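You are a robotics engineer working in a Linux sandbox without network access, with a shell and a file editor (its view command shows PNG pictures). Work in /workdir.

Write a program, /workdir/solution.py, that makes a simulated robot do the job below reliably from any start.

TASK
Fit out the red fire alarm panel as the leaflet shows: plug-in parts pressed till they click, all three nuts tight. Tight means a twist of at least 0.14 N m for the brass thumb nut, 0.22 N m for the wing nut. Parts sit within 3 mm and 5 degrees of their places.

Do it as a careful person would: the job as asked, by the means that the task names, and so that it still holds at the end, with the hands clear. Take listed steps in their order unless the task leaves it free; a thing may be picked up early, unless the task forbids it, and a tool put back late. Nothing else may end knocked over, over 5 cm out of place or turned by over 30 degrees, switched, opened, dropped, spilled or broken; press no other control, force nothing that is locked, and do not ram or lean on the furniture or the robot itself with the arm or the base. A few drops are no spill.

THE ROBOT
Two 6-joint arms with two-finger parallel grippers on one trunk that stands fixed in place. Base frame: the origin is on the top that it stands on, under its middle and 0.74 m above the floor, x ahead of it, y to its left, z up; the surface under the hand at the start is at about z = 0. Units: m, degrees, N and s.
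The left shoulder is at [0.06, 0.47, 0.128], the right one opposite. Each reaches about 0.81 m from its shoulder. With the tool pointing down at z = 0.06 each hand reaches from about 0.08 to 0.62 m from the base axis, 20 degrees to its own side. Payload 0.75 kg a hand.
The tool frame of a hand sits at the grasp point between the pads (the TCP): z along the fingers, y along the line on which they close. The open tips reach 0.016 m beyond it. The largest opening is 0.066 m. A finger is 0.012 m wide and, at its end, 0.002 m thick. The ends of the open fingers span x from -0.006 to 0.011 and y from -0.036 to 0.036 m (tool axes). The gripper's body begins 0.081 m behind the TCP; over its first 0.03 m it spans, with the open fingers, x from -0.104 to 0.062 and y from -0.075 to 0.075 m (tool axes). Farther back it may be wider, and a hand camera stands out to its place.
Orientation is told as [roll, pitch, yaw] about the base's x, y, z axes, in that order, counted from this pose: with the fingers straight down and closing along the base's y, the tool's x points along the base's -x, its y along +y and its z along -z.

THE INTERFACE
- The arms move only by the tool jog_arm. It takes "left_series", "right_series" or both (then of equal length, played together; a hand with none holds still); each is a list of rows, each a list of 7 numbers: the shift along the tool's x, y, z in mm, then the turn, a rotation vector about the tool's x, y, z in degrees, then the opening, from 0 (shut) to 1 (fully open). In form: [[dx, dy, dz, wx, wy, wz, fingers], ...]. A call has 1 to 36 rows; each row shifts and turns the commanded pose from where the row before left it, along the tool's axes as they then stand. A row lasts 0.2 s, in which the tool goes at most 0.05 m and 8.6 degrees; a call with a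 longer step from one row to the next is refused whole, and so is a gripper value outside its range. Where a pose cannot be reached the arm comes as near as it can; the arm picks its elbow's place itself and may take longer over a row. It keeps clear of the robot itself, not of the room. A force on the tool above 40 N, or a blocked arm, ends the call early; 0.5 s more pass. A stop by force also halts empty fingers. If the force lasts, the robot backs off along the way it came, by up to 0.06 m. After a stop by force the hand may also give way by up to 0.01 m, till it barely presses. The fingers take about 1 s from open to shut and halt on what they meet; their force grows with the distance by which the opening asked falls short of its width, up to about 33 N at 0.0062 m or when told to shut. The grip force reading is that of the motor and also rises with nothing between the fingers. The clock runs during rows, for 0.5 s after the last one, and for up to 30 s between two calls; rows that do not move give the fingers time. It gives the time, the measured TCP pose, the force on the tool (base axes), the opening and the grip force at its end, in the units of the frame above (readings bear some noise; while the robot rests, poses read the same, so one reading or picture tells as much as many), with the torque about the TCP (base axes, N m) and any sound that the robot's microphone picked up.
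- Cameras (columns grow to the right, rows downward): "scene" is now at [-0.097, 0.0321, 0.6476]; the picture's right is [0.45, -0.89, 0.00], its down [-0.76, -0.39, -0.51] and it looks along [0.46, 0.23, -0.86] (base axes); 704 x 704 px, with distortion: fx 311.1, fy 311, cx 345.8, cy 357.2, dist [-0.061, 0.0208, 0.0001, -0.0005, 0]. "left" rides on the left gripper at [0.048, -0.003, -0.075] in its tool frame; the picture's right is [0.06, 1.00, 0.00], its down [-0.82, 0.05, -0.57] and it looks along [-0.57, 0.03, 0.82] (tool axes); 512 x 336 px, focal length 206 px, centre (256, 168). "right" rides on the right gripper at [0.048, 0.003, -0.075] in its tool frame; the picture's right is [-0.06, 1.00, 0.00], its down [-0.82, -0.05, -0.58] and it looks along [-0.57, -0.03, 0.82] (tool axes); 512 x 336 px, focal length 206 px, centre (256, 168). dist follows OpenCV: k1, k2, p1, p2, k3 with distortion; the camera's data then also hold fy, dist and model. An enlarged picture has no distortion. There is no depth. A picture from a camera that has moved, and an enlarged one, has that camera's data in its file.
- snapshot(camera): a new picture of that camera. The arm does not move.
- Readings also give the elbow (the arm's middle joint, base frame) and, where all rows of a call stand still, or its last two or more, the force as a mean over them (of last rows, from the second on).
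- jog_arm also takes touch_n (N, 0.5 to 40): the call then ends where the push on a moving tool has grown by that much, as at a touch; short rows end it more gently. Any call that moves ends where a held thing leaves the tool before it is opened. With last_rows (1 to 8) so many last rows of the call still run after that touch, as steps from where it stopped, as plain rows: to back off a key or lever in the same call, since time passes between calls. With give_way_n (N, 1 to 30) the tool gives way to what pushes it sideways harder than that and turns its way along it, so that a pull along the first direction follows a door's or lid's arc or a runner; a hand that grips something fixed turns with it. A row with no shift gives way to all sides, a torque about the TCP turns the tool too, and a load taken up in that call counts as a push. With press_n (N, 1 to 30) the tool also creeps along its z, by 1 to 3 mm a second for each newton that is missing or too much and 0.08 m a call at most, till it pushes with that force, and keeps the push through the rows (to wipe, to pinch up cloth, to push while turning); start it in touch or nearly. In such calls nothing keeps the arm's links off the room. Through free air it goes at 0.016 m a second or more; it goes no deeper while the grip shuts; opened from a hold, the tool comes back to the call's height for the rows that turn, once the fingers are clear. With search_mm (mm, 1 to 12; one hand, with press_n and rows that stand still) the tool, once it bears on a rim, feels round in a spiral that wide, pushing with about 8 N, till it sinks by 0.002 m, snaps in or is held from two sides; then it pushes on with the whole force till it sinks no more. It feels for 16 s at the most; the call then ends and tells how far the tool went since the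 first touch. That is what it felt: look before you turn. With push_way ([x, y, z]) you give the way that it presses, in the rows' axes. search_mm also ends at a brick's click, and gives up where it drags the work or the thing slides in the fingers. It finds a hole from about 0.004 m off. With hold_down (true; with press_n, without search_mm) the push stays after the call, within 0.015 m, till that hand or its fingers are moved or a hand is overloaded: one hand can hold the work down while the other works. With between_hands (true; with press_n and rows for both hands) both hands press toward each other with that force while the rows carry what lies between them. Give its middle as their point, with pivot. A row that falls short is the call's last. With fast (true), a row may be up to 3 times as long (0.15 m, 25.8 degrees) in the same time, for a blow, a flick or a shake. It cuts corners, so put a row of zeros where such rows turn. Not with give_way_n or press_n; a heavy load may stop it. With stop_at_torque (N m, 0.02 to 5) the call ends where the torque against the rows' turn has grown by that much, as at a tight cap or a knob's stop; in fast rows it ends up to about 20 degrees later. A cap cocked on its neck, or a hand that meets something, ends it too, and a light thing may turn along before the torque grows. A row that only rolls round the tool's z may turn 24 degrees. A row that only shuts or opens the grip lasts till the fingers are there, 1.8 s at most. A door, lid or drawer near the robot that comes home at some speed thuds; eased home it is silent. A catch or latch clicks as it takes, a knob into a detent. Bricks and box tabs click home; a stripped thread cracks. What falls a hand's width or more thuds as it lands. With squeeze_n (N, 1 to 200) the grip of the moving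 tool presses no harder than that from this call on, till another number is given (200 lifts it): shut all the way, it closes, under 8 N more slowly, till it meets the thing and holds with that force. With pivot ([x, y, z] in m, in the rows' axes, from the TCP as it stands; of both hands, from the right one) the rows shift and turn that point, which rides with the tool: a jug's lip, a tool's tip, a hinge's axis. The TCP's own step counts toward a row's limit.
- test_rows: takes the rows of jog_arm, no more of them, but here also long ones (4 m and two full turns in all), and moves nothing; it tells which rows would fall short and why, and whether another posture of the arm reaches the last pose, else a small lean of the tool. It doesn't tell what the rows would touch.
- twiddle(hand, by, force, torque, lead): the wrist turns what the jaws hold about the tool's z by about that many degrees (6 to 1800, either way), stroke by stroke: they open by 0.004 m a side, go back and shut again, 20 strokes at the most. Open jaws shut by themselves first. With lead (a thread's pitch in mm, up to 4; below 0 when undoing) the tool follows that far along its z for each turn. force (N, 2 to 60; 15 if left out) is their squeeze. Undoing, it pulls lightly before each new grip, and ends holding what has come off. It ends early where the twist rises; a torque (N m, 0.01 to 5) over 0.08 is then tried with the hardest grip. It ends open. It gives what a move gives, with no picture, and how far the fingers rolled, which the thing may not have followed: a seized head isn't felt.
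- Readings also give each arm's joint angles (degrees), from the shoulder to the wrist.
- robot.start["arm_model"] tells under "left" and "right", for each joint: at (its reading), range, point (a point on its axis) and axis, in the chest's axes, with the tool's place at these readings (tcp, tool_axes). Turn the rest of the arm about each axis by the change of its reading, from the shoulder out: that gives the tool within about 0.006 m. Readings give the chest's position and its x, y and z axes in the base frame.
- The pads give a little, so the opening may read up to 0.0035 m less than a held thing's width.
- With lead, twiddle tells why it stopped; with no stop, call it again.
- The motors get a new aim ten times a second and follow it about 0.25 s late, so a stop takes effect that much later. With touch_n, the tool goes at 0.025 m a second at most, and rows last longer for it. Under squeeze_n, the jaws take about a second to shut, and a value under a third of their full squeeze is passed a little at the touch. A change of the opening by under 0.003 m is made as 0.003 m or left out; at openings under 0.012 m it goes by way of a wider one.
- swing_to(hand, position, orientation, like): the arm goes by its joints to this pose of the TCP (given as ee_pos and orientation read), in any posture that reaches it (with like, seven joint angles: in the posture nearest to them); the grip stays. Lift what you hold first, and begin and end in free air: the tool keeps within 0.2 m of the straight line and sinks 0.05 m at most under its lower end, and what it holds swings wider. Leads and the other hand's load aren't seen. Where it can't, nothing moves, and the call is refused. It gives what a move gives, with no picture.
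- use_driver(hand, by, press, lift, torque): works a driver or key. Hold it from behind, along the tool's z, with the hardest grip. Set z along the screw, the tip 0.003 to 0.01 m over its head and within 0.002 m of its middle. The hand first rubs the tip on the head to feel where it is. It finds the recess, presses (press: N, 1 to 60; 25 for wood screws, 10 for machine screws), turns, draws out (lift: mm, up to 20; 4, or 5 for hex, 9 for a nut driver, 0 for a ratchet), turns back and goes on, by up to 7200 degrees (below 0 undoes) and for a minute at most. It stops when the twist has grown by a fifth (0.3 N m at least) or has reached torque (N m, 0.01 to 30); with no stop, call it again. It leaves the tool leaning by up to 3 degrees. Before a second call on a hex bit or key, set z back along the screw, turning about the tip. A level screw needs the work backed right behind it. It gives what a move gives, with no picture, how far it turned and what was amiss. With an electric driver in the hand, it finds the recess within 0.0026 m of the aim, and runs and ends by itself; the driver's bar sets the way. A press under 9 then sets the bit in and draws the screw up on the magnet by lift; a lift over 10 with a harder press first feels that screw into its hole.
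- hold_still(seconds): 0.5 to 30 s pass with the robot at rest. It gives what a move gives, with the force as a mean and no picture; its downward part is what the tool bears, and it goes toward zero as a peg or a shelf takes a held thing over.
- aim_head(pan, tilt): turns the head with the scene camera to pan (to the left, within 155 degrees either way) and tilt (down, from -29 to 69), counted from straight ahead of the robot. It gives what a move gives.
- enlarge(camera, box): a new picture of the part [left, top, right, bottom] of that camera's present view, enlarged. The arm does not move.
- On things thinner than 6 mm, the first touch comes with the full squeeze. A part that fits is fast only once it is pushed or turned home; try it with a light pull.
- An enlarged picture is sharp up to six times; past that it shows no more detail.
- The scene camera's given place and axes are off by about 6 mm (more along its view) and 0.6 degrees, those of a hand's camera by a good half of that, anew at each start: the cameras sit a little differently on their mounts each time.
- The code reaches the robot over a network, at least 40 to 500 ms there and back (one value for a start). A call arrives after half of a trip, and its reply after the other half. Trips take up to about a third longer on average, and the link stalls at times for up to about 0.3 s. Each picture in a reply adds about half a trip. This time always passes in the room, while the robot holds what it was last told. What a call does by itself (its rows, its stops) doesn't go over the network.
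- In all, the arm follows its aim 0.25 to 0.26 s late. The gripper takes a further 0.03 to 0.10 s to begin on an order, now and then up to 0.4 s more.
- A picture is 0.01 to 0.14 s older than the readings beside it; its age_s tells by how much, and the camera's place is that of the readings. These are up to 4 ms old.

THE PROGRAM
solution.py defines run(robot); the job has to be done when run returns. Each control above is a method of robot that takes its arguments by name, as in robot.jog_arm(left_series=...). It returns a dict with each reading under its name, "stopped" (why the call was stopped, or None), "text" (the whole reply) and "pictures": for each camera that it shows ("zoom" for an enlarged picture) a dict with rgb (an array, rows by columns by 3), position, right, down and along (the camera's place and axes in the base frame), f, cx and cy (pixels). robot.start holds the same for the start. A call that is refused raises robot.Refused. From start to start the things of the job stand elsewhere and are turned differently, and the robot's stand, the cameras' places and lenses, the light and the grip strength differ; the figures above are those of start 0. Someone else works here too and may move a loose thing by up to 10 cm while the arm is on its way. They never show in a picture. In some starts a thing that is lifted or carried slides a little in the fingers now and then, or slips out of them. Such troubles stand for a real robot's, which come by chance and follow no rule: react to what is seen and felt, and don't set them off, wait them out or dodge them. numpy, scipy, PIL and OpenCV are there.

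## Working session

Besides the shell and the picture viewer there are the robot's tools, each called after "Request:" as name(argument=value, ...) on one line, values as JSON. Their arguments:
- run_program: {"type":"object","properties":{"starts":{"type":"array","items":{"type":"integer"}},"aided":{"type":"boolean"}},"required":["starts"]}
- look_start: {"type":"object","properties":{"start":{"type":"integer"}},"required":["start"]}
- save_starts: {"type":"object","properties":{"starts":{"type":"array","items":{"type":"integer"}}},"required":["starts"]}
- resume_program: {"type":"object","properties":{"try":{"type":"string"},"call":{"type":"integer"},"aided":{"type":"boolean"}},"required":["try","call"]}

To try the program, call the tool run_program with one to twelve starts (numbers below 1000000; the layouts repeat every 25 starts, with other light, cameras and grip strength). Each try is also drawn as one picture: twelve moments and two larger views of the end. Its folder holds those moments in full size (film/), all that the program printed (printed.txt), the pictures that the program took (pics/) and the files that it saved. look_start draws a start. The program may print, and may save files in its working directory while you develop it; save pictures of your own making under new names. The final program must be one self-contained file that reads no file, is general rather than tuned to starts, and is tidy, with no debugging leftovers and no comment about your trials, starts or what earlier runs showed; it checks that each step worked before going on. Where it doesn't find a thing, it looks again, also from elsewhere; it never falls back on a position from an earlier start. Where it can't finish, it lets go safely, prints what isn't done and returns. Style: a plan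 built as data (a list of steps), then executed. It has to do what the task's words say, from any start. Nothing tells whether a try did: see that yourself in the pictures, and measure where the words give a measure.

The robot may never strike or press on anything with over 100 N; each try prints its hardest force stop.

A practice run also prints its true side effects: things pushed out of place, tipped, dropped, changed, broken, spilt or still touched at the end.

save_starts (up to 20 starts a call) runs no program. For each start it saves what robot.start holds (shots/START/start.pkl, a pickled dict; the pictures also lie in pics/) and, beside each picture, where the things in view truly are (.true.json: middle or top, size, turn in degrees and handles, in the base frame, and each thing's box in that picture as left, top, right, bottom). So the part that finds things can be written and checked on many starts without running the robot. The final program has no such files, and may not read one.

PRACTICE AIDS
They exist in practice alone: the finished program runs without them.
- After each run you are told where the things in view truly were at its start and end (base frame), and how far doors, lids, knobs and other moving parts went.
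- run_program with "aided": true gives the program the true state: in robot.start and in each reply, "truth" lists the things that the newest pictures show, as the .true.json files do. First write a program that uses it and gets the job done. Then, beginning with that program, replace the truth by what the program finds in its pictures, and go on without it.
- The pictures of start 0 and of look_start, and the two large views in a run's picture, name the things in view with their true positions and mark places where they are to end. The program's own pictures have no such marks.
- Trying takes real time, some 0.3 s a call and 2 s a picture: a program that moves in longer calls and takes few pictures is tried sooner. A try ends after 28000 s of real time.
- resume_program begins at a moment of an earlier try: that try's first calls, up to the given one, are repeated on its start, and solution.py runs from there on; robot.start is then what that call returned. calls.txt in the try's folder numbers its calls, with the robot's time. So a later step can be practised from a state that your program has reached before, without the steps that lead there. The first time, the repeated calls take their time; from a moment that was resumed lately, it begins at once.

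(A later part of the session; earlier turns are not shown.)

```bash
cd /workdir && cat src/l_plan.py src/f_arm.py
```

```text
# ---------------------------------------------------------------------------
# The plan, as the leaflet shows it. Places are millimetres in the frame of the case or the board.
# ---------------------------------------------------------------------------

class Step(collections.namedtuple("Step", "kind base place depth clicks twist tilt_cost", defaults=(False, 0, 5))):
    """depth: how far the part sinks into its seat. twist: what makes a nut tight. tilt_cost: how much a slanted grasp harms."""

    @property
    def entered(self):
        """The greatest height over its seat at which a part is surely in."""
        return self.depth - 1.4 if self.clicks or self.twist else 2.6


PLAN = [
    Step(BOARD, CASE, (-20, 43, 16), 11, tilt_cost=2),
    *(Step(THUMB_NUT, BOARD, (x + 20, y - 43, 2), 9, twist=0.14, tilt_cost=1) for x, y in STUDS),
    *(Step(plug, BOARD, (x, 36, 2), 8, clicks=True)
      for plug, x in ((ORANGE_PLUG, -57), (BLUE_PLUG, -19), (YELLOW_PLUG, 19), (WHITE_PLUG, 57))),
    *(Step(CARD, BOARD, (x, -8, 2), 10, clicks=True) for x in (-76, -42)),
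    *(Step(RELAY, BOARD, (x, 2, 2), 6, clicks=True) for x in (42, 74)),
    Step(BUZZER, BOARD, (60, -32, 2), 5.2, clicks=True),
    *(Step(FUSE, BOARD, (x, -36, 2), 7, clicks=True) for x in (-12, 24)),
    Step(DISPLAY, CASE, (113, -60, 36), 6, clicks=True),
    Step(SUPPLY, CASE, (118, 52, 6), 10),
    *(Step(BATTERY, CASE, (x, -62, 6), 10, tilt_cost=1) for x in (-87, 23)),
    Step(STRAP, CASE, (*TALL_STUD, 59), 16, tilt_cost=1),
    Step(WING_NUT, CASE, (*TALL_STUD, 71), 13, twist=0.22, tilt_cost=0),
]


def run(robot):
    job, left = Job(robot), list(PLAN)
    if job.persist(job.prepare):
        while left and job.persist(functools.partial(job.advance, left[0])):
            left.pop(0)
    job.persist(job.withdraw)
    print("Not done: " + ", ".join(step.kind.name for step in left) + "." if left else "The panel is fitted out.")
# ---------------------------------------------------------------------------
# The arms: soft joints with friction, whose readings are corrected by a calibration.
# ---------------------------------------------------------------------------

FULL_OPENING = 0.066
FRICTION = np.array([0.13, 0.49, 0.36, 0.14, 0.2, 0.15]) * DEG    # a moving joint trails its aim by this,
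FRICTION_BY_SAG = np.array([0, 0.455, 0, 0, 0, 0])                # by this share of its sag
GIVE = np.array([0.4, 0.42, 0.27, 0.7, 0.8, 3.5]) * DEG           # and by this for each N m of load
LEAST_TURN = np.array([0.02, 0.04, 0.03, 0.05, 0.05, 0.12]) * DEG
COST_OF_TURNING_BACK = np.array([0.3, 8, 1.5, 0.5, 0.5, 0.1])
ROW_LIMITS = np.array([0.0495, 8.5 * DEG])
MOST_ROWS = 36
HARDEST_PUSH = 37.0


class Trouble(Exception):
    """A step that did not work out."""


def zoom_box(pixel, half_height, width, height):
    """The part of a picture round a pixel, of the picture's own shape."""
    half = np.array([width / height, 1]) * np.clip(half_height, height / 12, height / 2)
    middle = np.clip(pixel, half, np.array([width, height]) - half)
    return [float(v) for v in (*(middle - half), *(middle + half))]


class Arm:
    ERRORS = np.r_[[5 * MM] * 3, [0.4 * DEG] * 2, [1 * DEG] * 3, [3 * DEG] * 3, [3.5 * MM] * 3, [0.35 * DEG] * 3]

    def __init__(self, robot, side):
        start = robot.start
        self.robot, self.side = robot, side
        self.given_shoulder = pose(np.add(start["chest position"], start["arm_model"][side]["point"][1]))
        self.lens = start["pictures"][side]
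        self.bias, self.strain, self.pressure, self.clicked = np.zeros(6), 0.0, 0.0, False
        self.take(start)
        self.given_mount = inverse(self.read) @ camera_pose(self.lens)
        self.set_errors(np.zeros(len(self.ERRORS)))
        self.aim, self.aim_known, self.jaws = self.read, False, self.opening

    def set_errors(self, errors):
        """Shift and lean of the shoulder, zeros of the joints, shift and turn of the camera's mount."""
        self.errors = errors
        self.shoulder = nudged(self.given_shoulder, np.r_[errors[:5], 0])
        self.zeros = errors[5:11]
        self.mount = nudged(self.given_mount, errors[11:])

    def camera(self, reading):
        return tool_pose(self.shoulder, reading + self.zeros) @ self.mount

    def error_rates(self, reading, point):
        """The step that each error gives to a thing at this point which is fixed to the camera."""
        q = reading + self.zeros
        tool = tool_pose(self.shoulder, q)
        joints = joint_rates(self.shoulder, q)
        joints[:3] += np.cross(joints[3:].T, point - tool[:3, 3]).T
        mount = lever(point - (tool @ self.mount)[:3, 3]) @ np.kron(np.eye(2), tool[:3, :3])
        return np.c_[lever(point - self.shoulder[:3, 3])[:, :5], joints, mount]

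    @property
    def joints(self):
        return self.reading + self.zeros

    @property
    def twist(self):
        """The torque with which the wrist turns the tool about its own z."""
        return -float(self.torque @ self.read[:3, 2])

    @property
    def tool(self):
        return tool_pose(self.shoulder, self.joints)

    def take(self, reply):
        axes = Rotation.from_euler("xyz", reply[self.side + "_orientation"], degrees=True).as_matrix() @ TOOL_DOWN
        self.set_read(pose(reply[self.side + "_ee_pos"], axes))
        self.opening = reply[self.side + "_opening"]
        self.force = np.array(reply.get(self.side + "_mean force", reply[self.side + "_force"]))
        self.torque = np.array(reply[self.side + "_ft_torque"])
        self.reply, self.lens_to_read = self.listen(reply), None

    def listen(self, reply):
        """Notes a part's snapping home, and its popping out again."""
        for sound in re.findall("snap|click|pop", " ".join(str(value) for key, value in reply.items() if "hear" in key)):
            self.clicked = sound != "pop"
        return reply

    def set_read(self, T):
        self.read, self.reading = T, joint_angles(self.given_shoulder, T)

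    @staticmethod
    def sag(q):
        """How far above a joint its aim lies when friction plays no part."""
        upper_arm, forearm, hand = np.sin([q[1] + 0.2, q[1] + q[2], q[1] + q[2] + q[4]])
        return np.array([0, -0.51 - 1.08 * upper_arm - 0.19 * forearm - 0.14 * hand, -0.41 * forearm, 0, 0, 0]) * DEG

    def friction(self, q):
        return FRICTION + FRICTION_BY_SAG * np.abs(self.sag(q))

    def slack(self):
        return joint_angles(self.given_shoulder, self.aim) - self.reading - self.sag(self.reading) - self.bias - self.strain

    def lose_aim(self):
        """After a call that has moved the commanded pose by itself."""
        self.aim, self.aim_known, self.strain, self.pressure = self.read, False, 0.0, 0.0

    def swing(self, q):
        """Goes to joints that are near by, after which the commanded pose is known exactly."""
        aim = tool_pose(self.given_shoulder, q - self.zeros + self.sag(q))
        angles = Rotation.from_matrix(aim[:3, :3] @ TOOL_DOWN).as_euler("xyz", degrees=True)
        like = np.insert(q * ((-1, 1, 1, -1, 1, -1) if self.side == "left" else 1) / DEG, 2, 0)
        try:
            self.take(self.robot.swing_to(hand=self.side, position=aim[:3, 3].tolist(), orientation=angles.tolist(),
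                                          like=like.tolist()))
        except self.robot.Refused:
            return
        self.aim, self.aim_known, self.bias, self.strain, self.pressure = aim, True, np.zeros(6), 0.0, 0.0
        if self.reply["stopped"]:
            self.lose_aim()

    def send(self, rows, **options):
        self.take(self.robot.jog_arm(**{self.side + "_series": rows}, **options))
        if self.reply["stopped"] or any("out of reach" in key for key in self.reply):
            self.lose_aim()
            return False
        return True

    def row(self, step=(0,) * 6):
        return [*map(float, step), float(np.clip(self.jaws / FULL_OPENING, 0, 1))]

    def holds(self, width, leeway=5):
        return max(width - leeway, 1.5) < self.opening / MM < width + 3

    def grip(self, jaws, **options):
        self.jaws = jaws
        self.send([self.row()] * 2, **options)

    def follow(self, path, push=None, learn=True, rest=1, loose=False, **options):
        """Takes the joints through a list of angles, one to a row, making up for friction and sag.

        push lists a force for each row which the tool is to exert there; loose leaves no pull on the joints.
        Tells whether all rows ran."""
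        if not self.aim_known:
            self.swing(self.joints)
        start, slack = self.reading, self.slack()
        here, aim, rows, travel = start, self.aim, [], np.zeros(6)
        for i, q in enumerate(path):
            step = q - self.zeros - here
            step = step * (np.abs(step) > LEAST_TURN)
            here, travel = here + step, np.where(step * travel < 0, 0, travel) + step
            slack = np.where(step != 0, np.sign(step) * self.friction(here), slack) * (not loose)
            strain = 0 if push is None else GIVE * (joint_rates(self.shoulder, q)[:3].T @ push[i])
            change = difference(tool_pose(self.given_shoulder, here + self.sag(here) + self.bias + slack + strain), aim)
            count = max(1, math.ceil(max(np.linalg.norm(change.reshape(2, 3), axis=1) / ROW_LIMITS)))
            for _ in range(count):
                local = (change.reshape(2, 3) @ aim[:3, :3]) / count
                rows.append(self.row([*local[0] / MM, *local[1] / DEG]))
                aim = aim @ pose(local[0], rotation(local[1]))
        rows += [self.row()] * rest
        if not all(self.send(rows[i:i + MOST_ROWS], **options) for i in range(0, len(rows), MOST_ROWS)):
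            return False
        self.aim, self.strain, self.pressure = aim, strain, 0.0 if push is None else -push[-1][2]
        if learn and push is None:
            slid = (np.abs(travel) > 0.7 * DEG) | ((self.reading - start) * np.sign(travel) > 0.1 * DEG)
            found, friction = self.slack(), self.friction(here)
            excess = np.where(slid, found - slack, found - np.clip(found, -friction, friction))
            self.bias = np.clip(self.bias + (0.6 if norm(change[:3]) < 6 * MM else 0.3) * excess, -DEG, DEG)
        return True

    def relax(self):
        """Takes the strain off the joints, so that the tool stays where it is when it lets go."""
        self.follow([self.joints], learn=False, loose=True)

    def roll(self, angle, stride=23 * DEG, **options):
        """Turns the last joint alone; tells whether it went all the way."""
        count = min(math.ceil(abs(angle) / stride), MOST_ROWS)
        done = self.send([self.row((0, 0, 0, 0, 0, angle / count / DEG))] * count, **options)
        self.aim = self.aim @ turn(z=angle * done)
        return done

    def steer(self, goal, point=None):
        """The joints for a small move; those with much friction turn back only where the others can't do it."""
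        tool, slack = self.tool, self.slack()
        frame = lever(np.zeros(3) if point is None else point - tool[:3, 3])
        frame = frame / np.array([0.2 * MM, 0.2 * MM, 0.7 * MM, 0.35 * DEG, 0.35 * DEG, 0.25 * DEG])[:, None]
        rates, miss = frame @ joint_rates(self.shoulder, self.joints), frame @ difference(goal, tool)
        choices = []
        for free in itertools.product((1,), (0, 1), (0, 1), (0, 1), (0, 1), (1,)):
            step = np.linalg.lstsq(rates * free, miss, rcond=1e-6)[0] * free
            choices.append((norm(rates @ step - miss) ** 2 + COST_OF_TURNING_BACK @ (step * slack < 0), step))
        return self.joints + min(choices, key=lambda c: c[0])[1]

    def is_at(self, goal, within, point=None):
        """Whether the tool, or a point that rides with it, is so near sideways; in height and turn it may be farther."""
        miss = lever(np.zeros(3) if point is None else point - self.tool[:3, 3]) @ difference(goal, self.tool)
        return norm(miss[:2]) < within and abs(miss[2]) < 2 * within and norm(miss[3:]) < within * 1.6 * DEG / MM

    def go(self, path, **options):
        if not self.follow(path, **options):
            raise Trouble(f"the {self.side} arm was stopped: {self.reply['stopped']}")

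    def settle(self, goal, within, point=None, tries=5, learn=True):
        for _ in range(tries):
            if self.is_at(goal, within, point):
                return True
            self.go([self.steer(goal, point)], rest=0, learn=learn)
        return self.is_at(goal, within, point)

    def lower(self, goal, hold, within, point=lambda: None, stride=2.5 * MM):
        """Sinks to a pose by steps that correct the miss sideways; waits at the height hold till that is small."""
        waits = stalls = 0
        while (left := self.tool[2, 3] - goal[2, 3]) > 0.7 * MM and stalls < 3:
            lined_up = waits > 5 or left < hold - 1.5 * MM or self.is_at(raised(goal, left), within, point())
            height = max(left - stride, 0 if lined_up else min(hold, left))
            self.go([self.steer(raised(goal, height), point())], rest=0, learn=height > hold - 0.5 * MM)
            waits += height > left - 0.7 * MM
            stalls += height <= left - 0.7 * MM < self.tool[2, 3] - goal[2, 3] - 0.4 * MM

    def line(self, goal, start=None, stride=0.025):
        """The joints along a straight move of the tool that slows at its end."""
        start = self.tool if start is None else start
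        step = difference(goal, start)
        length, left = max(norm(step[:3]), norm(step[3:]) * 0.2, 1e-6), [0.0]
        while left[-1] + min(stride, 2.5 * MM + 1.5 * left[-1]) < length:
            left.append(left[-1] + min(stride, 2.5 * MM + 1.5 * left[-1]))
        path = joint_angles(self.shoulder, np.array([nudged(start, step * (1 - d / length)) for d in left[::-1]]))
        if np.isnan(path).any():
            raise Trouble(f"out of the {self.side} arm's reach")
        return list(path)

    def slide(self, goal, stride=0.025, learn=True):
        self.go(self.line(goal, stride=stride), learn=learn)

    def press(self, force, depth=0.0):
        """Bears down with a force, and with that of an aim so much lower; gives how far the tool sank."""
        start = self.tool
        forces = np.linspace(self.pressure, force, 2 + int(abs(force - self.pressure) / 6))[1:]
        self.go([joint_angles(self.shoulder, shift(z=-depth) @ start)] * len(forces), push=-np.outer(forces, UP), rest=2)
        return start[2, 3] - self.tool[2, 3]

    def touch_down(self, most):
        """Sinks till the tool meets something, by so much at the most."""
        while most > 0 and not self.clicked:
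            sunk = self.press(2, 2.5 * MM)
            most = most - sunk if sunk > 0.6 * MM else 0

    def press_home(self):
        """Bears down ever harder till there is a click, the arm is near its limit or the tool slips on."""
        floor = self.tool[2, 3] - 5 * MM
        while not self.clicked and max(norm(self.force) + 1, self.pressure) < HARDEST_PUSH and self.tool[2, 3] > floor:
            self.press(self.pressure + np.clip(0.7 * (HARDEST_PUSH - norm(self.force)), 1, 5), MM)

    def feel_round(self):
        """Feels in a spiral for the hole that the held thing has missed."""
        self.send([self.row()] * 2, press_n=8, search_mm=3, push_way=(-self.read[2, :3]).tolist())
        self.swing(self.joints)

    def sweep(self, goal, start=None):
        """The joints along a move in which they all turn evenly."""
        start = self.joints if start is None else start
        probes = [tool_pose(self.shoulder, start + t * (goal - start)) for t in np.linspace(0, 1, 7)]
        steps = np.array([difference(a, b) for a, b in zip(probes[1:], probes)]).reshape(-1, 2, 3)
        count = max(1, math.ceil(6 * (np.linalg.norm(steps, axis=2) / ROW_LIMITS).max() / 0.93))
        return [start + (goal - start) * (i + 1) / count for i in range(count)]

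    def look(self, point=None, radius=None, screens=()):
        """A picture from the hand's camera: the whole view, or so far round a point."""
        if point is None:
            picture = self.listen(self.robot.snapshot(camera=self.side))["pictures"][self.side]
        else:
            wide = View(self.lens, self.camera(self.reading))
            box = zoom_box(wide.pixels(point), wide.f * radius / wide.depth(point), wide.width, wide.height)
            picture = self.listen(self.robot.enlarge(camera=self.side, box=box))["pictures"]["zoom"]
        lens = camera_pose(picture)
        if self.lens_to_read is None:
            self.lens_to_read = inverse(lens) @ self.read
        self.set_read(lens @ self.lens_to_read)
        fingers = finger_screen(round(self.opening / MM))
        view = View(picture, self.camera(self.reading), [(fingers, self.tool), *screens])
        view.reading = self.reading
        return view
```

```bash
cd /workdir && sed -n 268,330p src/k_job.py; cat src/e_kinematics.py src/h_clearance.py dev/trace.py dev/e14.py dev/x19.py dev/x20.py dev/replay.py dev/show.py
```

```text
    def sight_panel(self, views, step):
        """Fits the case or the board in close views, and then the sharp edges inside the case if they matter."""
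        stiffness, spreads = doubt((1.5 * MM, 1.5 * MM, 0.5 * MM), (0.15 * DEG, 0.15 * DEG, 0.5 * DEG)), (5, 2.5, 1.3, 0.9)

        def fit_of(base, shape, reach=0):
            others = [t.body for t in self.others(base) if t.fitted and t is not self.case]
            starts = [T for _, T in search(views[-1], shape, [base.T], reach, others, keep=2)] if reach else [base.T]
            return max((refine(views, shape, T, stiffness, others, spreads) for T in starts), key=lambda f: f.score, default=Fit(base.T))

        base = self.of_kind(step.base)[0]
        fit = fit_of(base, base.kind.shape)
        if fit.score < 0.42:
            fit = max(fit, fit_of(base, base.kind.shape, 0.012), key=lambda f: f.score - 0.08 * (f is not fit))
        if fit.score < 0.25:
            self.case.examined, self.stale = False, True
            raise Trouble("the panel is not where it was")
        self.move_panel(fit.T @ inverse(base.T))
        if (base is self.case or step.twist) and (fit := fit_of(self.case, CASE.close)).score > 0.42:
            self.move_panel(fit.T @ inverse(self.case.T))

    def fit_seated(self, view, thing, step):
        others, tips, spreads = self.around(thing), (0.5 if step.twist else 2) * DEG, (7, 3.5, 1.8, 1)
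        stiffness = doubt((1.2 * MM, 1.2 * MM, 2 * MM), (tips, tips, 8 * DEG))
        guess = pose((*self.seat(step)[:2, 3], thing.T[2, 3]), upright(thing.T))
        fit = refine([view], thing.shape, guess, stiffness, others, spreads)
        if fit.score < 0.5:
            yaws = range(0, 360 // thing.kind.turns if step.twist else 1, 15)
            poses = [shift(z=z * MM) @ guess @ turn(z=yaw * DEG) for z in ((0,) if thing.wound else (0, 5)) for yaw in yaws]
            fits = [refine([view], thing.shape, T, stiffness, others, spreads) for _, T in search(view, thing.shape, poses, 4 * MM, others)]
            fit = max([fit, *fits], key=lambda f: f.score - 0.05 * (f is not fit))
        return fit

    def sight_seated(self, arm, thing, step):
        """Fits a part in its seat, for its height and the way it points; one that is not there counts as loose again.

        A nut on its stud tells by itself how the panel has crept."""
        view = arm.look(thing.middle, norm(thing.kind.size) / 2 + 0.028)
        if step.twist and (fit := self.fit_seated(view, thing, step)).score > 0.4 and self.sits(fit.T, step):
            self.move_panel(shift(*(fit.T - self.seat(step))[:2, 3]))
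        else:
            self.sight_panel([view], step)
            fit = self.fit_seated(view, thing, step)
        if fit.score < 0.3 or not self.sits(fit.T, step):
            if not thing.wound:
                thing.T, thing.fitted, thing.examined = fit.T, False, False
            raise Trouble(f"the {thing.kind.name} is not in its seat")
        thing.T = upright(fit.T)

    # Handling ----------------------------------------------------------------

    def pick(self, thing, route):
        """Takes a thing up, unless it turns out to lie otherwise than planned."""
        arm, planned = route.arm, thing.T

        def goal(rise=0.0):
            return raised(thing.T @ inverse(route.grasp), rise)

        def has_changed():
            change = difference(thing.T @ pose(thing.kind.middle), planned @ pose(thing.kind.middle))
            turned = change[3:] * (1, 1, thing.kind.turns < 3 or lean(planned) > 0.5)
            return not thing.examined or norm(change[:3]) > 6 * MM or norm(turned) > 7 * DEG

        self.travel(arm, goal(HOVER), opening_for(route.width) * MM)
# ---------------------------------------------------------------------------
# Kinematics. A chain is the shoulder's pose and six joints, all counted as on the right arm.
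# ---------------------------------------------------------------------------

ELBOW = np.array([0.0598, 0.0, 0.3])
FOREARM = 0.2999
WRIST_TO_TOOL = 0.1997
JOINT_LOW = np.array([-175, -104, 2, -175, -105, -175]) * DEG
JOINT_HIGH = np.array([175, 70, 178, 175, 126, 175]) * DEG


def joint_frames(shoulder, q):
    """The frame after each joint, and last the tool's."""
    steps = (turn(z=q[0]), turn(y=q[1]), shift(*ELBOW) @ turn(y=q[2]), shift(z=FOREARM) @ turn(z=q[3]),
             turn(y=q[4]), turn(z=q[5]), shift(z=WRIST_TO_TOOL))
    return list(itertools.accumulate(steps, np.matmul, initial=shoulder))[1:]


def tool_pose(shoulder, q):
    return joint_frames(shoulder, q)[-1]


def joint_rates(shoulder, q):
    """The tool's step for a turn of each joint."""
    *frames, tool = joint_frames(shoulder, q)
    axes = np.array([T[:3, k] for T, k in zip(frames, (2, 1, 1, 2, 1, 2))])
    return np.c_[np.cross(axes, [tool[:3, 3] - T[:3, 3] for T in frames]), axes].T


def joint_angles(shoulder, T):
    """The joints for one or many tool poses, elbow up and wrist bent down; not numbers where out of reach."""
    T = inverse(shoulder) @ T
    x, y, z = np.moveaxis(T[..., :3, 3] - WRIST_TO_TOOL * T[..., :3, 2], -1, 0)
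    upper, lead = norm(ELBOW), math.atan2(ELBOW[0], ELBOW[2])
    out = np.hypot(x, y)
    cosine = (out ** 2 + z ** 2 - upper ** 2 - FOREARM ** 2) / (2 * upper * FOREARM)
    bend = np.arccos(np.where(np.abs(cosine) <= 1, cosine, np.nan))
    waist = np.arctan2(y, x)
    rise = np.arctan2(out, z) - np.arctan2(FOREARM * np.sin(bend), upper + FOREARM * np.cos(bend))
    c, s, cp, sp = np.cos(waist), np.sin(waist), np.cos(rise + bend), np.sin(rise + bend)
    forearm = np.stack([c * cp, s * cp, -sp, -s, c, 0 * c, c * sp, s * sp, cp], -1).reshape(*waist.shape, 3, 3)
    W = forearm @ T[..., :3, :3]
    return np.stack([waist, rise - lead, bend + lead, np.arctan2(W[..., 1, 2], W[..., 0, 2]),
                     np.arccos(np.clip(W[..., 2, 2], -1, 1)), np.arctan2(W[..., 2, 1], -W[..., 2, 0])], -1)


# ---------------------------------------------------------------------------
# Clearance. A block is a row of numbers: middle, half size, and a 3 x 3 matrix of axes.
# ---------------------------------------------------------------------------

FAR_ENOUGH = 12 * MM
PAD_MIDDLE, TIP = 4.3 * MM, 16 * MM


def blocks(T, boxes):
    """Boxes carried by one or many poses."""
    T = T[..., None, :, :]
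    middles = (T[..., :3, :3] @ boxes[..., :3, None])[..., 0] + T[..., :3, 3]
    return np.concatenate([middles, np.broadcast_to(boxes[..., 3:], middles.shape),
                           np.broadcast_to(T[..., :3, :3].reshape(*T.shape[:-2], 9), (*middles.shape[:-1], 9))], -1)


@functools.lru_cache(maxsize=None)
def hand_boxes(narrow, wide):
    """The room that the hand needs while its fingers move between two openings, given in millimetres."""
    rows = [(-40, 40, -80, 80, -78, -115), (28, 70, -18, 18, -64, -104), (-120, -36, -28, 28, -100, -169),
            (-45, 45, -50, 50, -112, -245)]
    for side in (-1, 1):
        for near, far in itertools.pairwise((0, 3, 8, 15, 25, 37, 50)):
            rows.append((-0.6 - 0.346 * far, 9.6 + 0.198 * far, side * (narrow / 2 + 0.095 * near),
                         side * (wide / 2 + 1.9 + 0.44 * far), 16 - near, 16 - far))
        rows.append((-26, 33, side * (narrow / 2 + 4), side * (wide / 2 + 32), -34, -81))
    return spans(rows)


def extents(group):
    return (np.abs(group[..., 6:].reshape(*group.shape[:-1], 3, 3)) @ group[..., 3:6, None])[..., 0]


def gaps(a, b):
    """The distance between the blocks of each pair, or somewhat less; below nothing where they overlap."""
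    axes = a[:, 6:].reshape(-1, 3, 3).transpose(0, 2, 1)
    R, t = axes @ b[:, 6:].reshape(-1, 3, 3), axes @ (b[:, :3] - a[:, :3])[..., None]
    size, ha, hb = np.abs(R), a[:, 3:6, None], b[:, None, 3:6]
    i, j = [1, 2, 0], [2, 0, 1]
    of_a = np.abs(t) - ha - (size * hb).sum(2, keepdims=True)
    of_b = np.abs((t * R).sum(1, keepdims=True)) - hb - (size * ha).sum(1, keepdims=True)
    of_both = (np.abs(t[:, j] * R[:, i] - t[:, i] * R[:, j]) - ha[:, i] * size[:, j] - ha[:, j] * size[:, i]
               - hb[..., i] * size[..., j] - hb[..., j] * size[..., i])
    of_both = np.where(size < 0.999, of_both / np.sqrt(np.maximum(1 - R ** 2, 1e-3)), -1.0)
    return np.maximum.reduce([g.max((1, 2)) for g in (of_a, of_b, of_both)])


def clearance(moving, fixed, most=FAR_ENOUGH):
    """For each set of moving blocks, the least distance from the fixed ones, counted up to so much."""
    least = np.full(len(moving), most)
    reach, size = extents(moving) + most, extents(fixed)
    low, high = moving[..., :3] - reach, moving[..., :3] + reach
    for block, below, above in zip(fixed, fixed[:, :3] - size, fixed[:, :3] + size):
        if len(moving) and (low.min((0, 1)) < above).all() and (high.max((0, 1)) > below).all():
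            which, piece = np.nonzero(((low < above) & (high > below)).all(2))
            np.minimum.at(least, which, gaps(moving[which, piece], np.broadcast_to(block, (len(which), len(block)))))
    return least


def corners_of(group):
    signs = np.array(list(itertools.product((-1, 1), repeat=3)))
    return group[:, None, :3] + (signs * group[:, None, 3:6]) @ group[:, 6:].reshape(-1, 3, 3).transpose(0, 2, 1)



import pickle,time,traceback,resource
np.set_printoptions(precision=1,suppress=True,linewidth=220)
U=np.r_[[1000]*3,[1/DEG]*3];LOG=[];TR=open('trace.txt','w');CALLS=[0];JOB=[None]
def tr(*a): print(*a,file=TR,flush=True)
def save(): pickle.dump(LOG,open('log.pkl','wb'));pickle.dump(JL,open('joints.pkl','wb'))
def state(): return [(t.kind.name,t.T,t.holder.side if t.holder else None,t.grasp,t.fitted) for t in JOB[0].things] if JOB[0] else []
def wrap(owner,name,after=None,before=None):
    f=getattr(owner,name)
    def g(*a,**k):
        b=before(*a,**k) if before else None
        r=f(*a,**k)
        if after: after(r,b,*a,**k)
        return r
    setattr(owner,name,g)
def keep(view,b,arm,*a,**k):
    side=getattr(arm,'side','scene');view.no=len(LOG)
    LOG.append(dict(rgb=cv2.imencode('.jpg',view.rgb,[1,95])[1],f=view.f,cx=view.centre[0]+.5,cy=view.centre[1]+.5,T=view.T,reading=view.reading,side=side,
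        tool=arm.tool if side!='scene' else None,opening=getattr(arm,'opening',None),before=state()))
wrap(Arm,'look',keep);wrap(Head,'look',keep)
def note(tag):
    LOG[-1]['tag']=tag;LOG[-1]['after']=state();return f'#{len(LOG)-1}'
def t_follow(r,b,A,path,push=None,**k):
    e=difference(A.tool,tool_pose(A.shoulder,path[-1]))*U
    tr(f"   {A.reply['clock']:.0f}s {A.side[0]} n={len(path)} d={difference(A.tool,b)[:3]*1000} err={e} F={A.force}",f'push={-push[-1][2]:.0f}' if push is not None else '',A.reply['stopped'] or '',[v for k,v in A.reply.items() if 'sound' in k or 'hear' in k] or '') if not k.get('quiet') and not (push is not None and len(path)==2 and abs(path[1][5]-path[0][5])>DEG) else 0
wrap(Arm,'follow',t_follow,lambda A,*a,**k:A.tool)
wrap(Arm,'grip',lambda r,b,A,j,**k:tr(f'   grip {j*1000:.0f} -> {A.opening*1000:.1f} {A.reply[A.side+"_gripper_force"]} moved {difference(A.tool,b)*U}',A.reply['stopped'] or ''),lambda A,*a,**k:A.tool)
FITS=[];_refine=refine
def refine(*a,**k): FITS.append(_refine(*a,**k));return FITS[-1]
def mid(t,T): return T@pose(t.kind.middle)
wrap(Job,'sight',lambda r,b,J,A,t,*a,**k:tr('  sight',note('sight '+t.kind.name),[round(f.score,2) for f in FITS],difference(mid(t,t.T),mid(t,b))*U,'at',t.middle*1000,'low',round(apply(t.T,t.kind.corners)[:,2].min()*1000,1)),lambda J,A,t,*a,**k:(FITS.clear(),t.T)[1])
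wrap(Job,'sight_held',lambda r,b,J,A,t,v:tr('  held',note('held '+t.kind.name),[round(f.score,2) for f in FITS],difference(t.grasp,b)*U,f'o={A.opening*1000:.1f}'),lambda J,A,t,v:(FITS.clear(),t.grasp)[1])
wrap(Job,'sight_panel',lambda r,b,J,v,s:(tr('  panel',note('panel'),[(round(f.score,2),f.count) for f in FITS],difference(J.seat(s),b)*U),FITS.clear()),lambda J,v,s:(FITS.clear(),J.seat(s))[1])
wrap(Job,'examine',lambda r,b,J,A,t,n:note('examined'))
wrap(Job,'tell_way_up',lambda r,b,J,t,*a:t.votes is not None and tr('   marks',None if b is None else (b*100).round(),(t.votes*100).round(),'' if r is FLIPS[0] else 'FLIP'),lambda J,t,*a:t.votes)
def t_route(r,b,J,step): tr(f' route {r.thing.kind.name} {r.arm.side[0]} {"station" if r.station is not None else "seat"} {"askew"*int(r.askew)} cost {r.cost:.1f} w={r.width} cpu {time.process_time():.0f}')
wrap(Job,'route',t_route)
for n in('pick','set_down','insert','examine','park','survey','tighten','recover','push_home','seek','note_fall','find_panel'):
    if hasattr(Job,n): wrap(Job,n,None,lambda J,*a,n=n,**k:tr(' *',n) if n!='park' else None)
wrap(Job,'survey',lambda r,b,J,*a,**k:tr(' survey',note('survey'),'missing',[t.kind.name for t in J.things if t.T is None][:6]))
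wrap(Job,'__init__',lambda r,b,J,robot:JOB.__setitem__(0,J))
wrap(Calibration,'sight_case',lambda r,b,C,e,*a:tr('  cal',getattr(e,'side','head'),round(r.score,2),r.count))
wrap(Calibration,'sight_fingers',lambda r,b,C,A,*a:tr('  fingers',round(r.score,2),A.errors/np.r_[[MM]*3,[DEG]*8,[MM]*3,[DEG]*3]))
JL=[]
def t_send(r,b,A,rows,**k):
    if not r: tr('   !!',A.reply['stopped'],[(x,v) for x,v in A.reply.items() if 'reach' in x],A.tool[:3,3]*1000,A.joints/DEG)
wrap(Arm,'send',t_send)
wrap(Arm,'follow',lambda r,b,A,path,push=None,**k:JL.append((A.side,A.reply['clock'],b[0],b[1],A.reading,joint_angles(A.given_shoulder,A.aim),path[-1]-A.zeros,A.bias.copy(),A.aim_known and r,push is not None,k,A.reply[A.side+'_joint angles'],getattr(JOB[0].held_by(A),'kind',CASE).name,A.force)),lambda A,*a,**k:(A.reading,joint_angles(A.given_shoulder,A.aim)))
wrap(Arm,'roll',lambda r,b,A,a,*x,**k:tr(f'   roll {a/DEG:.1f} q6={A.joints[5]/DEG:.1f} tw={A.twist:.2f} lag={(joint_angles(A.given_shoulder,A.aim)[5]-A.reading[5])/DEG:.1f} o={A.opening*1000:.1f} d={difference(A.tool,b)[:3]*1000}',[(k,v) for k,v in A.reply.items() if 'hear' in k] or ''),lambda A,*a,**k:A.tool)
wrap(Job,'sight_seated',lambda r,b,J,A,t,s:tr('  seated',note('seated'),[round(f.score,2) for f in FITS],(t.T-J.seat(s))[:3,3]*1000,round(difference(t.T,b)[5]/DEG,1),'lean',[round(lean(f.T)/DEG,1) for f in FITS]),lambda J,A,t,s:(FITS.clear(),t.T)[1])
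wrap(Arm,'feel_round',lambda r,b,A:tr('   felt',difference(A.tool,b)*U,FELT[0],A.clicked),lambda A:A.tool)
FELT=[0];HEARD=set()
def t_listen(r,b,A,reply):
    h=[(k,v) for k,v in reply.items() if 'hear' in k]
    if h: tr('   HEARD',h,reply.get('clock'))
wrap(Arm,'listen',t_listen)
wrap(Arm,'send',lambda r,b,A,rows,**k:'search_mm' in k and FELT.__setitem__(0,(A.reply['stopped'],A.force,[(x,v) for x,v in A.reply.items() if not x.startswith(('left','right','chest','head','text','pict','stopped'))])))
wrap(Arm,'swing',lambda r,b,A,q:tr(f"   {A.reply['clock']:.0f}s swing moved {difference(A.tool,b[0])[:3]*1000} bias was {b[1]/DEG}",'' if A.aim_known else 'AIM UNKNOWN'),lambda A,q:(A.tool,A.bias))
def t_trouble(self,*a): Exception.__init__(self,*a);tr('TROUBLE',*a,f'#{len(LOG)-1}',[round(f.score,2) for f in FITS[-4:]])
Trouble.__init__=t_trouble
wrap(Job,'enter',lambda r,b,J,t,s,u:tr('  entered h',round(J.height(t,s)*1000,1),'tilt',round(float(tilts(t.holder.tool))/DEG)))
wrap(Job,'let_go',None,lambda J,A,t,T:tr('  let go',difference(A.tool@t.grasp,T)*U))
def finish(): save();print(f'cpu {time.process_time():.0f} s, {resource.getrusage(0).ru_maxrss//1024} MB')
import os
def run(robot):
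    J=Job(robot);k=int(os.getcwd().split('start')[-1].split('_')[0]);t0=time.time()
    try:
        if 'tweak' in globals(): tweak(J,k)
        J.persist(J.prepare)
        for i in STEPS.get(k,range(20)):
            step=PLAN[i];tr('STEP',i,step.kind.name,f"{J.arms[0].robot.start['clock'] and ''}{max(a.reply['clock'] for a in J.arms):.0f}s");save()
            if not J.persist(functools.partial(J.advance,step)):
                print('FAILED',i);tr('FAILED',i);J.persist(J.withdraw)
                for t in J.of_kind(step.kind):
                    if t.fitted: t.secured=True
                if i==0: break
        J.persist(J.withdraw)
    except Exception: tr(traceback.format_exc());print(traceback.format_exc()[-300:])
    finish()
STEPS={}

MOST_MISHAPS=8

MOST_MISHAPS=6
STEPS={k:[0,7,8,16,17,18,19] for k in (6,7,8,11)}
STEPS.update({1:[0,7,8],3:[0,7,8]})
STEPS.update({k:[16,17,18,19] for k in (0,5,9)})
exec(open('/workdir/dev/show.py').read().split("if __name__")[0])
FITS=[];_refine=refine
def refine(*a,**k): FITS.append(_refine(*a,**k));return FITS[-1]
U=np.r_[[1000]*3,[1/DEG]*3]
class FakeArm:
    def __init__(s,p): s.p=p;s.side=p['side'];s.tool=p['tool'];s.opening=p['opening']
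    def look(s,*a,**k): return view_of(s.p)
    def holds(s,*a): return True
def job_at(p,key='before'):
    J=Job.__new__(Job);J.things=[];A=FakeArm(p)
    for n,T,h,g,f in p[key]:
        t=Thing(KINDS[n]);t.T,t.holder,t.grasp,t.fitted=T,(A if h else None),g,f;t.width=(p['opening'] or 0)/MM+1;t.gripped=g;t.votes=np.zeros(4) if h or f else None;J.things.append(t)
    J.case,J.board=J.of_kind(CASE)[0],J.of_kind(BOARD)[0];FITS.clear();J.stale=False
    return J,A
def central(J,p):
    v=view_of(p);return min([t for t in placed(J.things) if not t.fitted and t.kind not in(MAT,REST)],key=lambda t:norm(v.pixels(t.middle)-v.centre))
def out(ims,n=2):
    ims=ims+[0*ims[0]]*(-len(ims)%n);cv2.imwrite('/workdir/tmp/a.jpg',np.vstack([np.hstack(ims[i:i+n]) for i in range(0,len(ims),n)])[...,::-1],[1,90])
class PlanArm:
    def __init__(s,side,y): s.side=side;s.shoulder=shift(.06,y,.128);s.joints=joint_angles(s.shoulder,pose((.24,y*1.06,.3),TOOL_DOWN))
def plan_job(run,i):
    p=load(run)[i];J,_=job_at(p,'after' if 'after' in p else 'before');J.arms=[PlanArm('left',.47),PlanArm('right',-.47)];J.shunned=[]
    for t in J.things:
        t.examined=True
        if t.holder: t.holder=J.arms[t.holder.side=='right']
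    return J
def desc(r): return f"{r.thing.kind.name} {r.arm.side[0]} {'askew ' if r.askew else ''}w={r.width} tilt={tilts(r.thing.T@inverse(r.grasp))/DEG:.0f} c={r.cost:.1f} "+('seat' if r.station is None else f'station zz={r.station[2,2]:.1f}')
"""show.py RUN idx [idx..] [RUN idx..]; idx suffix: b=before state, n=no overlay; -> tmp/a.jpg"""
exec(open('/workdir/dev/lib.py').read())
KINDS={k.name:k for k in list(globals().values()) if isinstance(k,Kind)}
def bodies(p,key):
    out=[]
    for n,T,h,g,f in p.get(key,p['before']):
        if h==p['side'] and h: out.append((KINDS[n].shape,p['tool']@g))
        elif T is not None and not h and n not in('leaflet',): out.append((KINDS[n].shape,T))
    return out
def picture(p,mode=''):
    v=view_of(p);B=[] if 'n' in mode else [b for b in bodies(p,'before' if 'b' in mode else 'after') if v.inside(v.pixels(apply(b[1],b[0].points))).any()]
    im=draw(v,B,1);return cv2.resize(im,(512,336)) if im.shape[0]!=336 and 's' not in mode else im
if __name__=='__main__':
    ims=[]
    for a in sys.argv[1:]:
        if 'start' in a: L=load(a);continue
        i=int(a.rstrip('bns'));im=picture(L[i],a);cv2.putText(im,a+' '+L[i].get('tag',''),(4,14),0,.5,(255,255,0));ims.append(im)
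    n=2 if len(ims)<5 else 3;ims+=[0*ims[0]]*(-len(ims)%n)
    cv2.imwrite('/workdir/tmp/a.jpg',np.vstack([np.hstack(ims[i:i+n]) for i in range(0,len(ims),n)])[...,::-1],[1,90])
```

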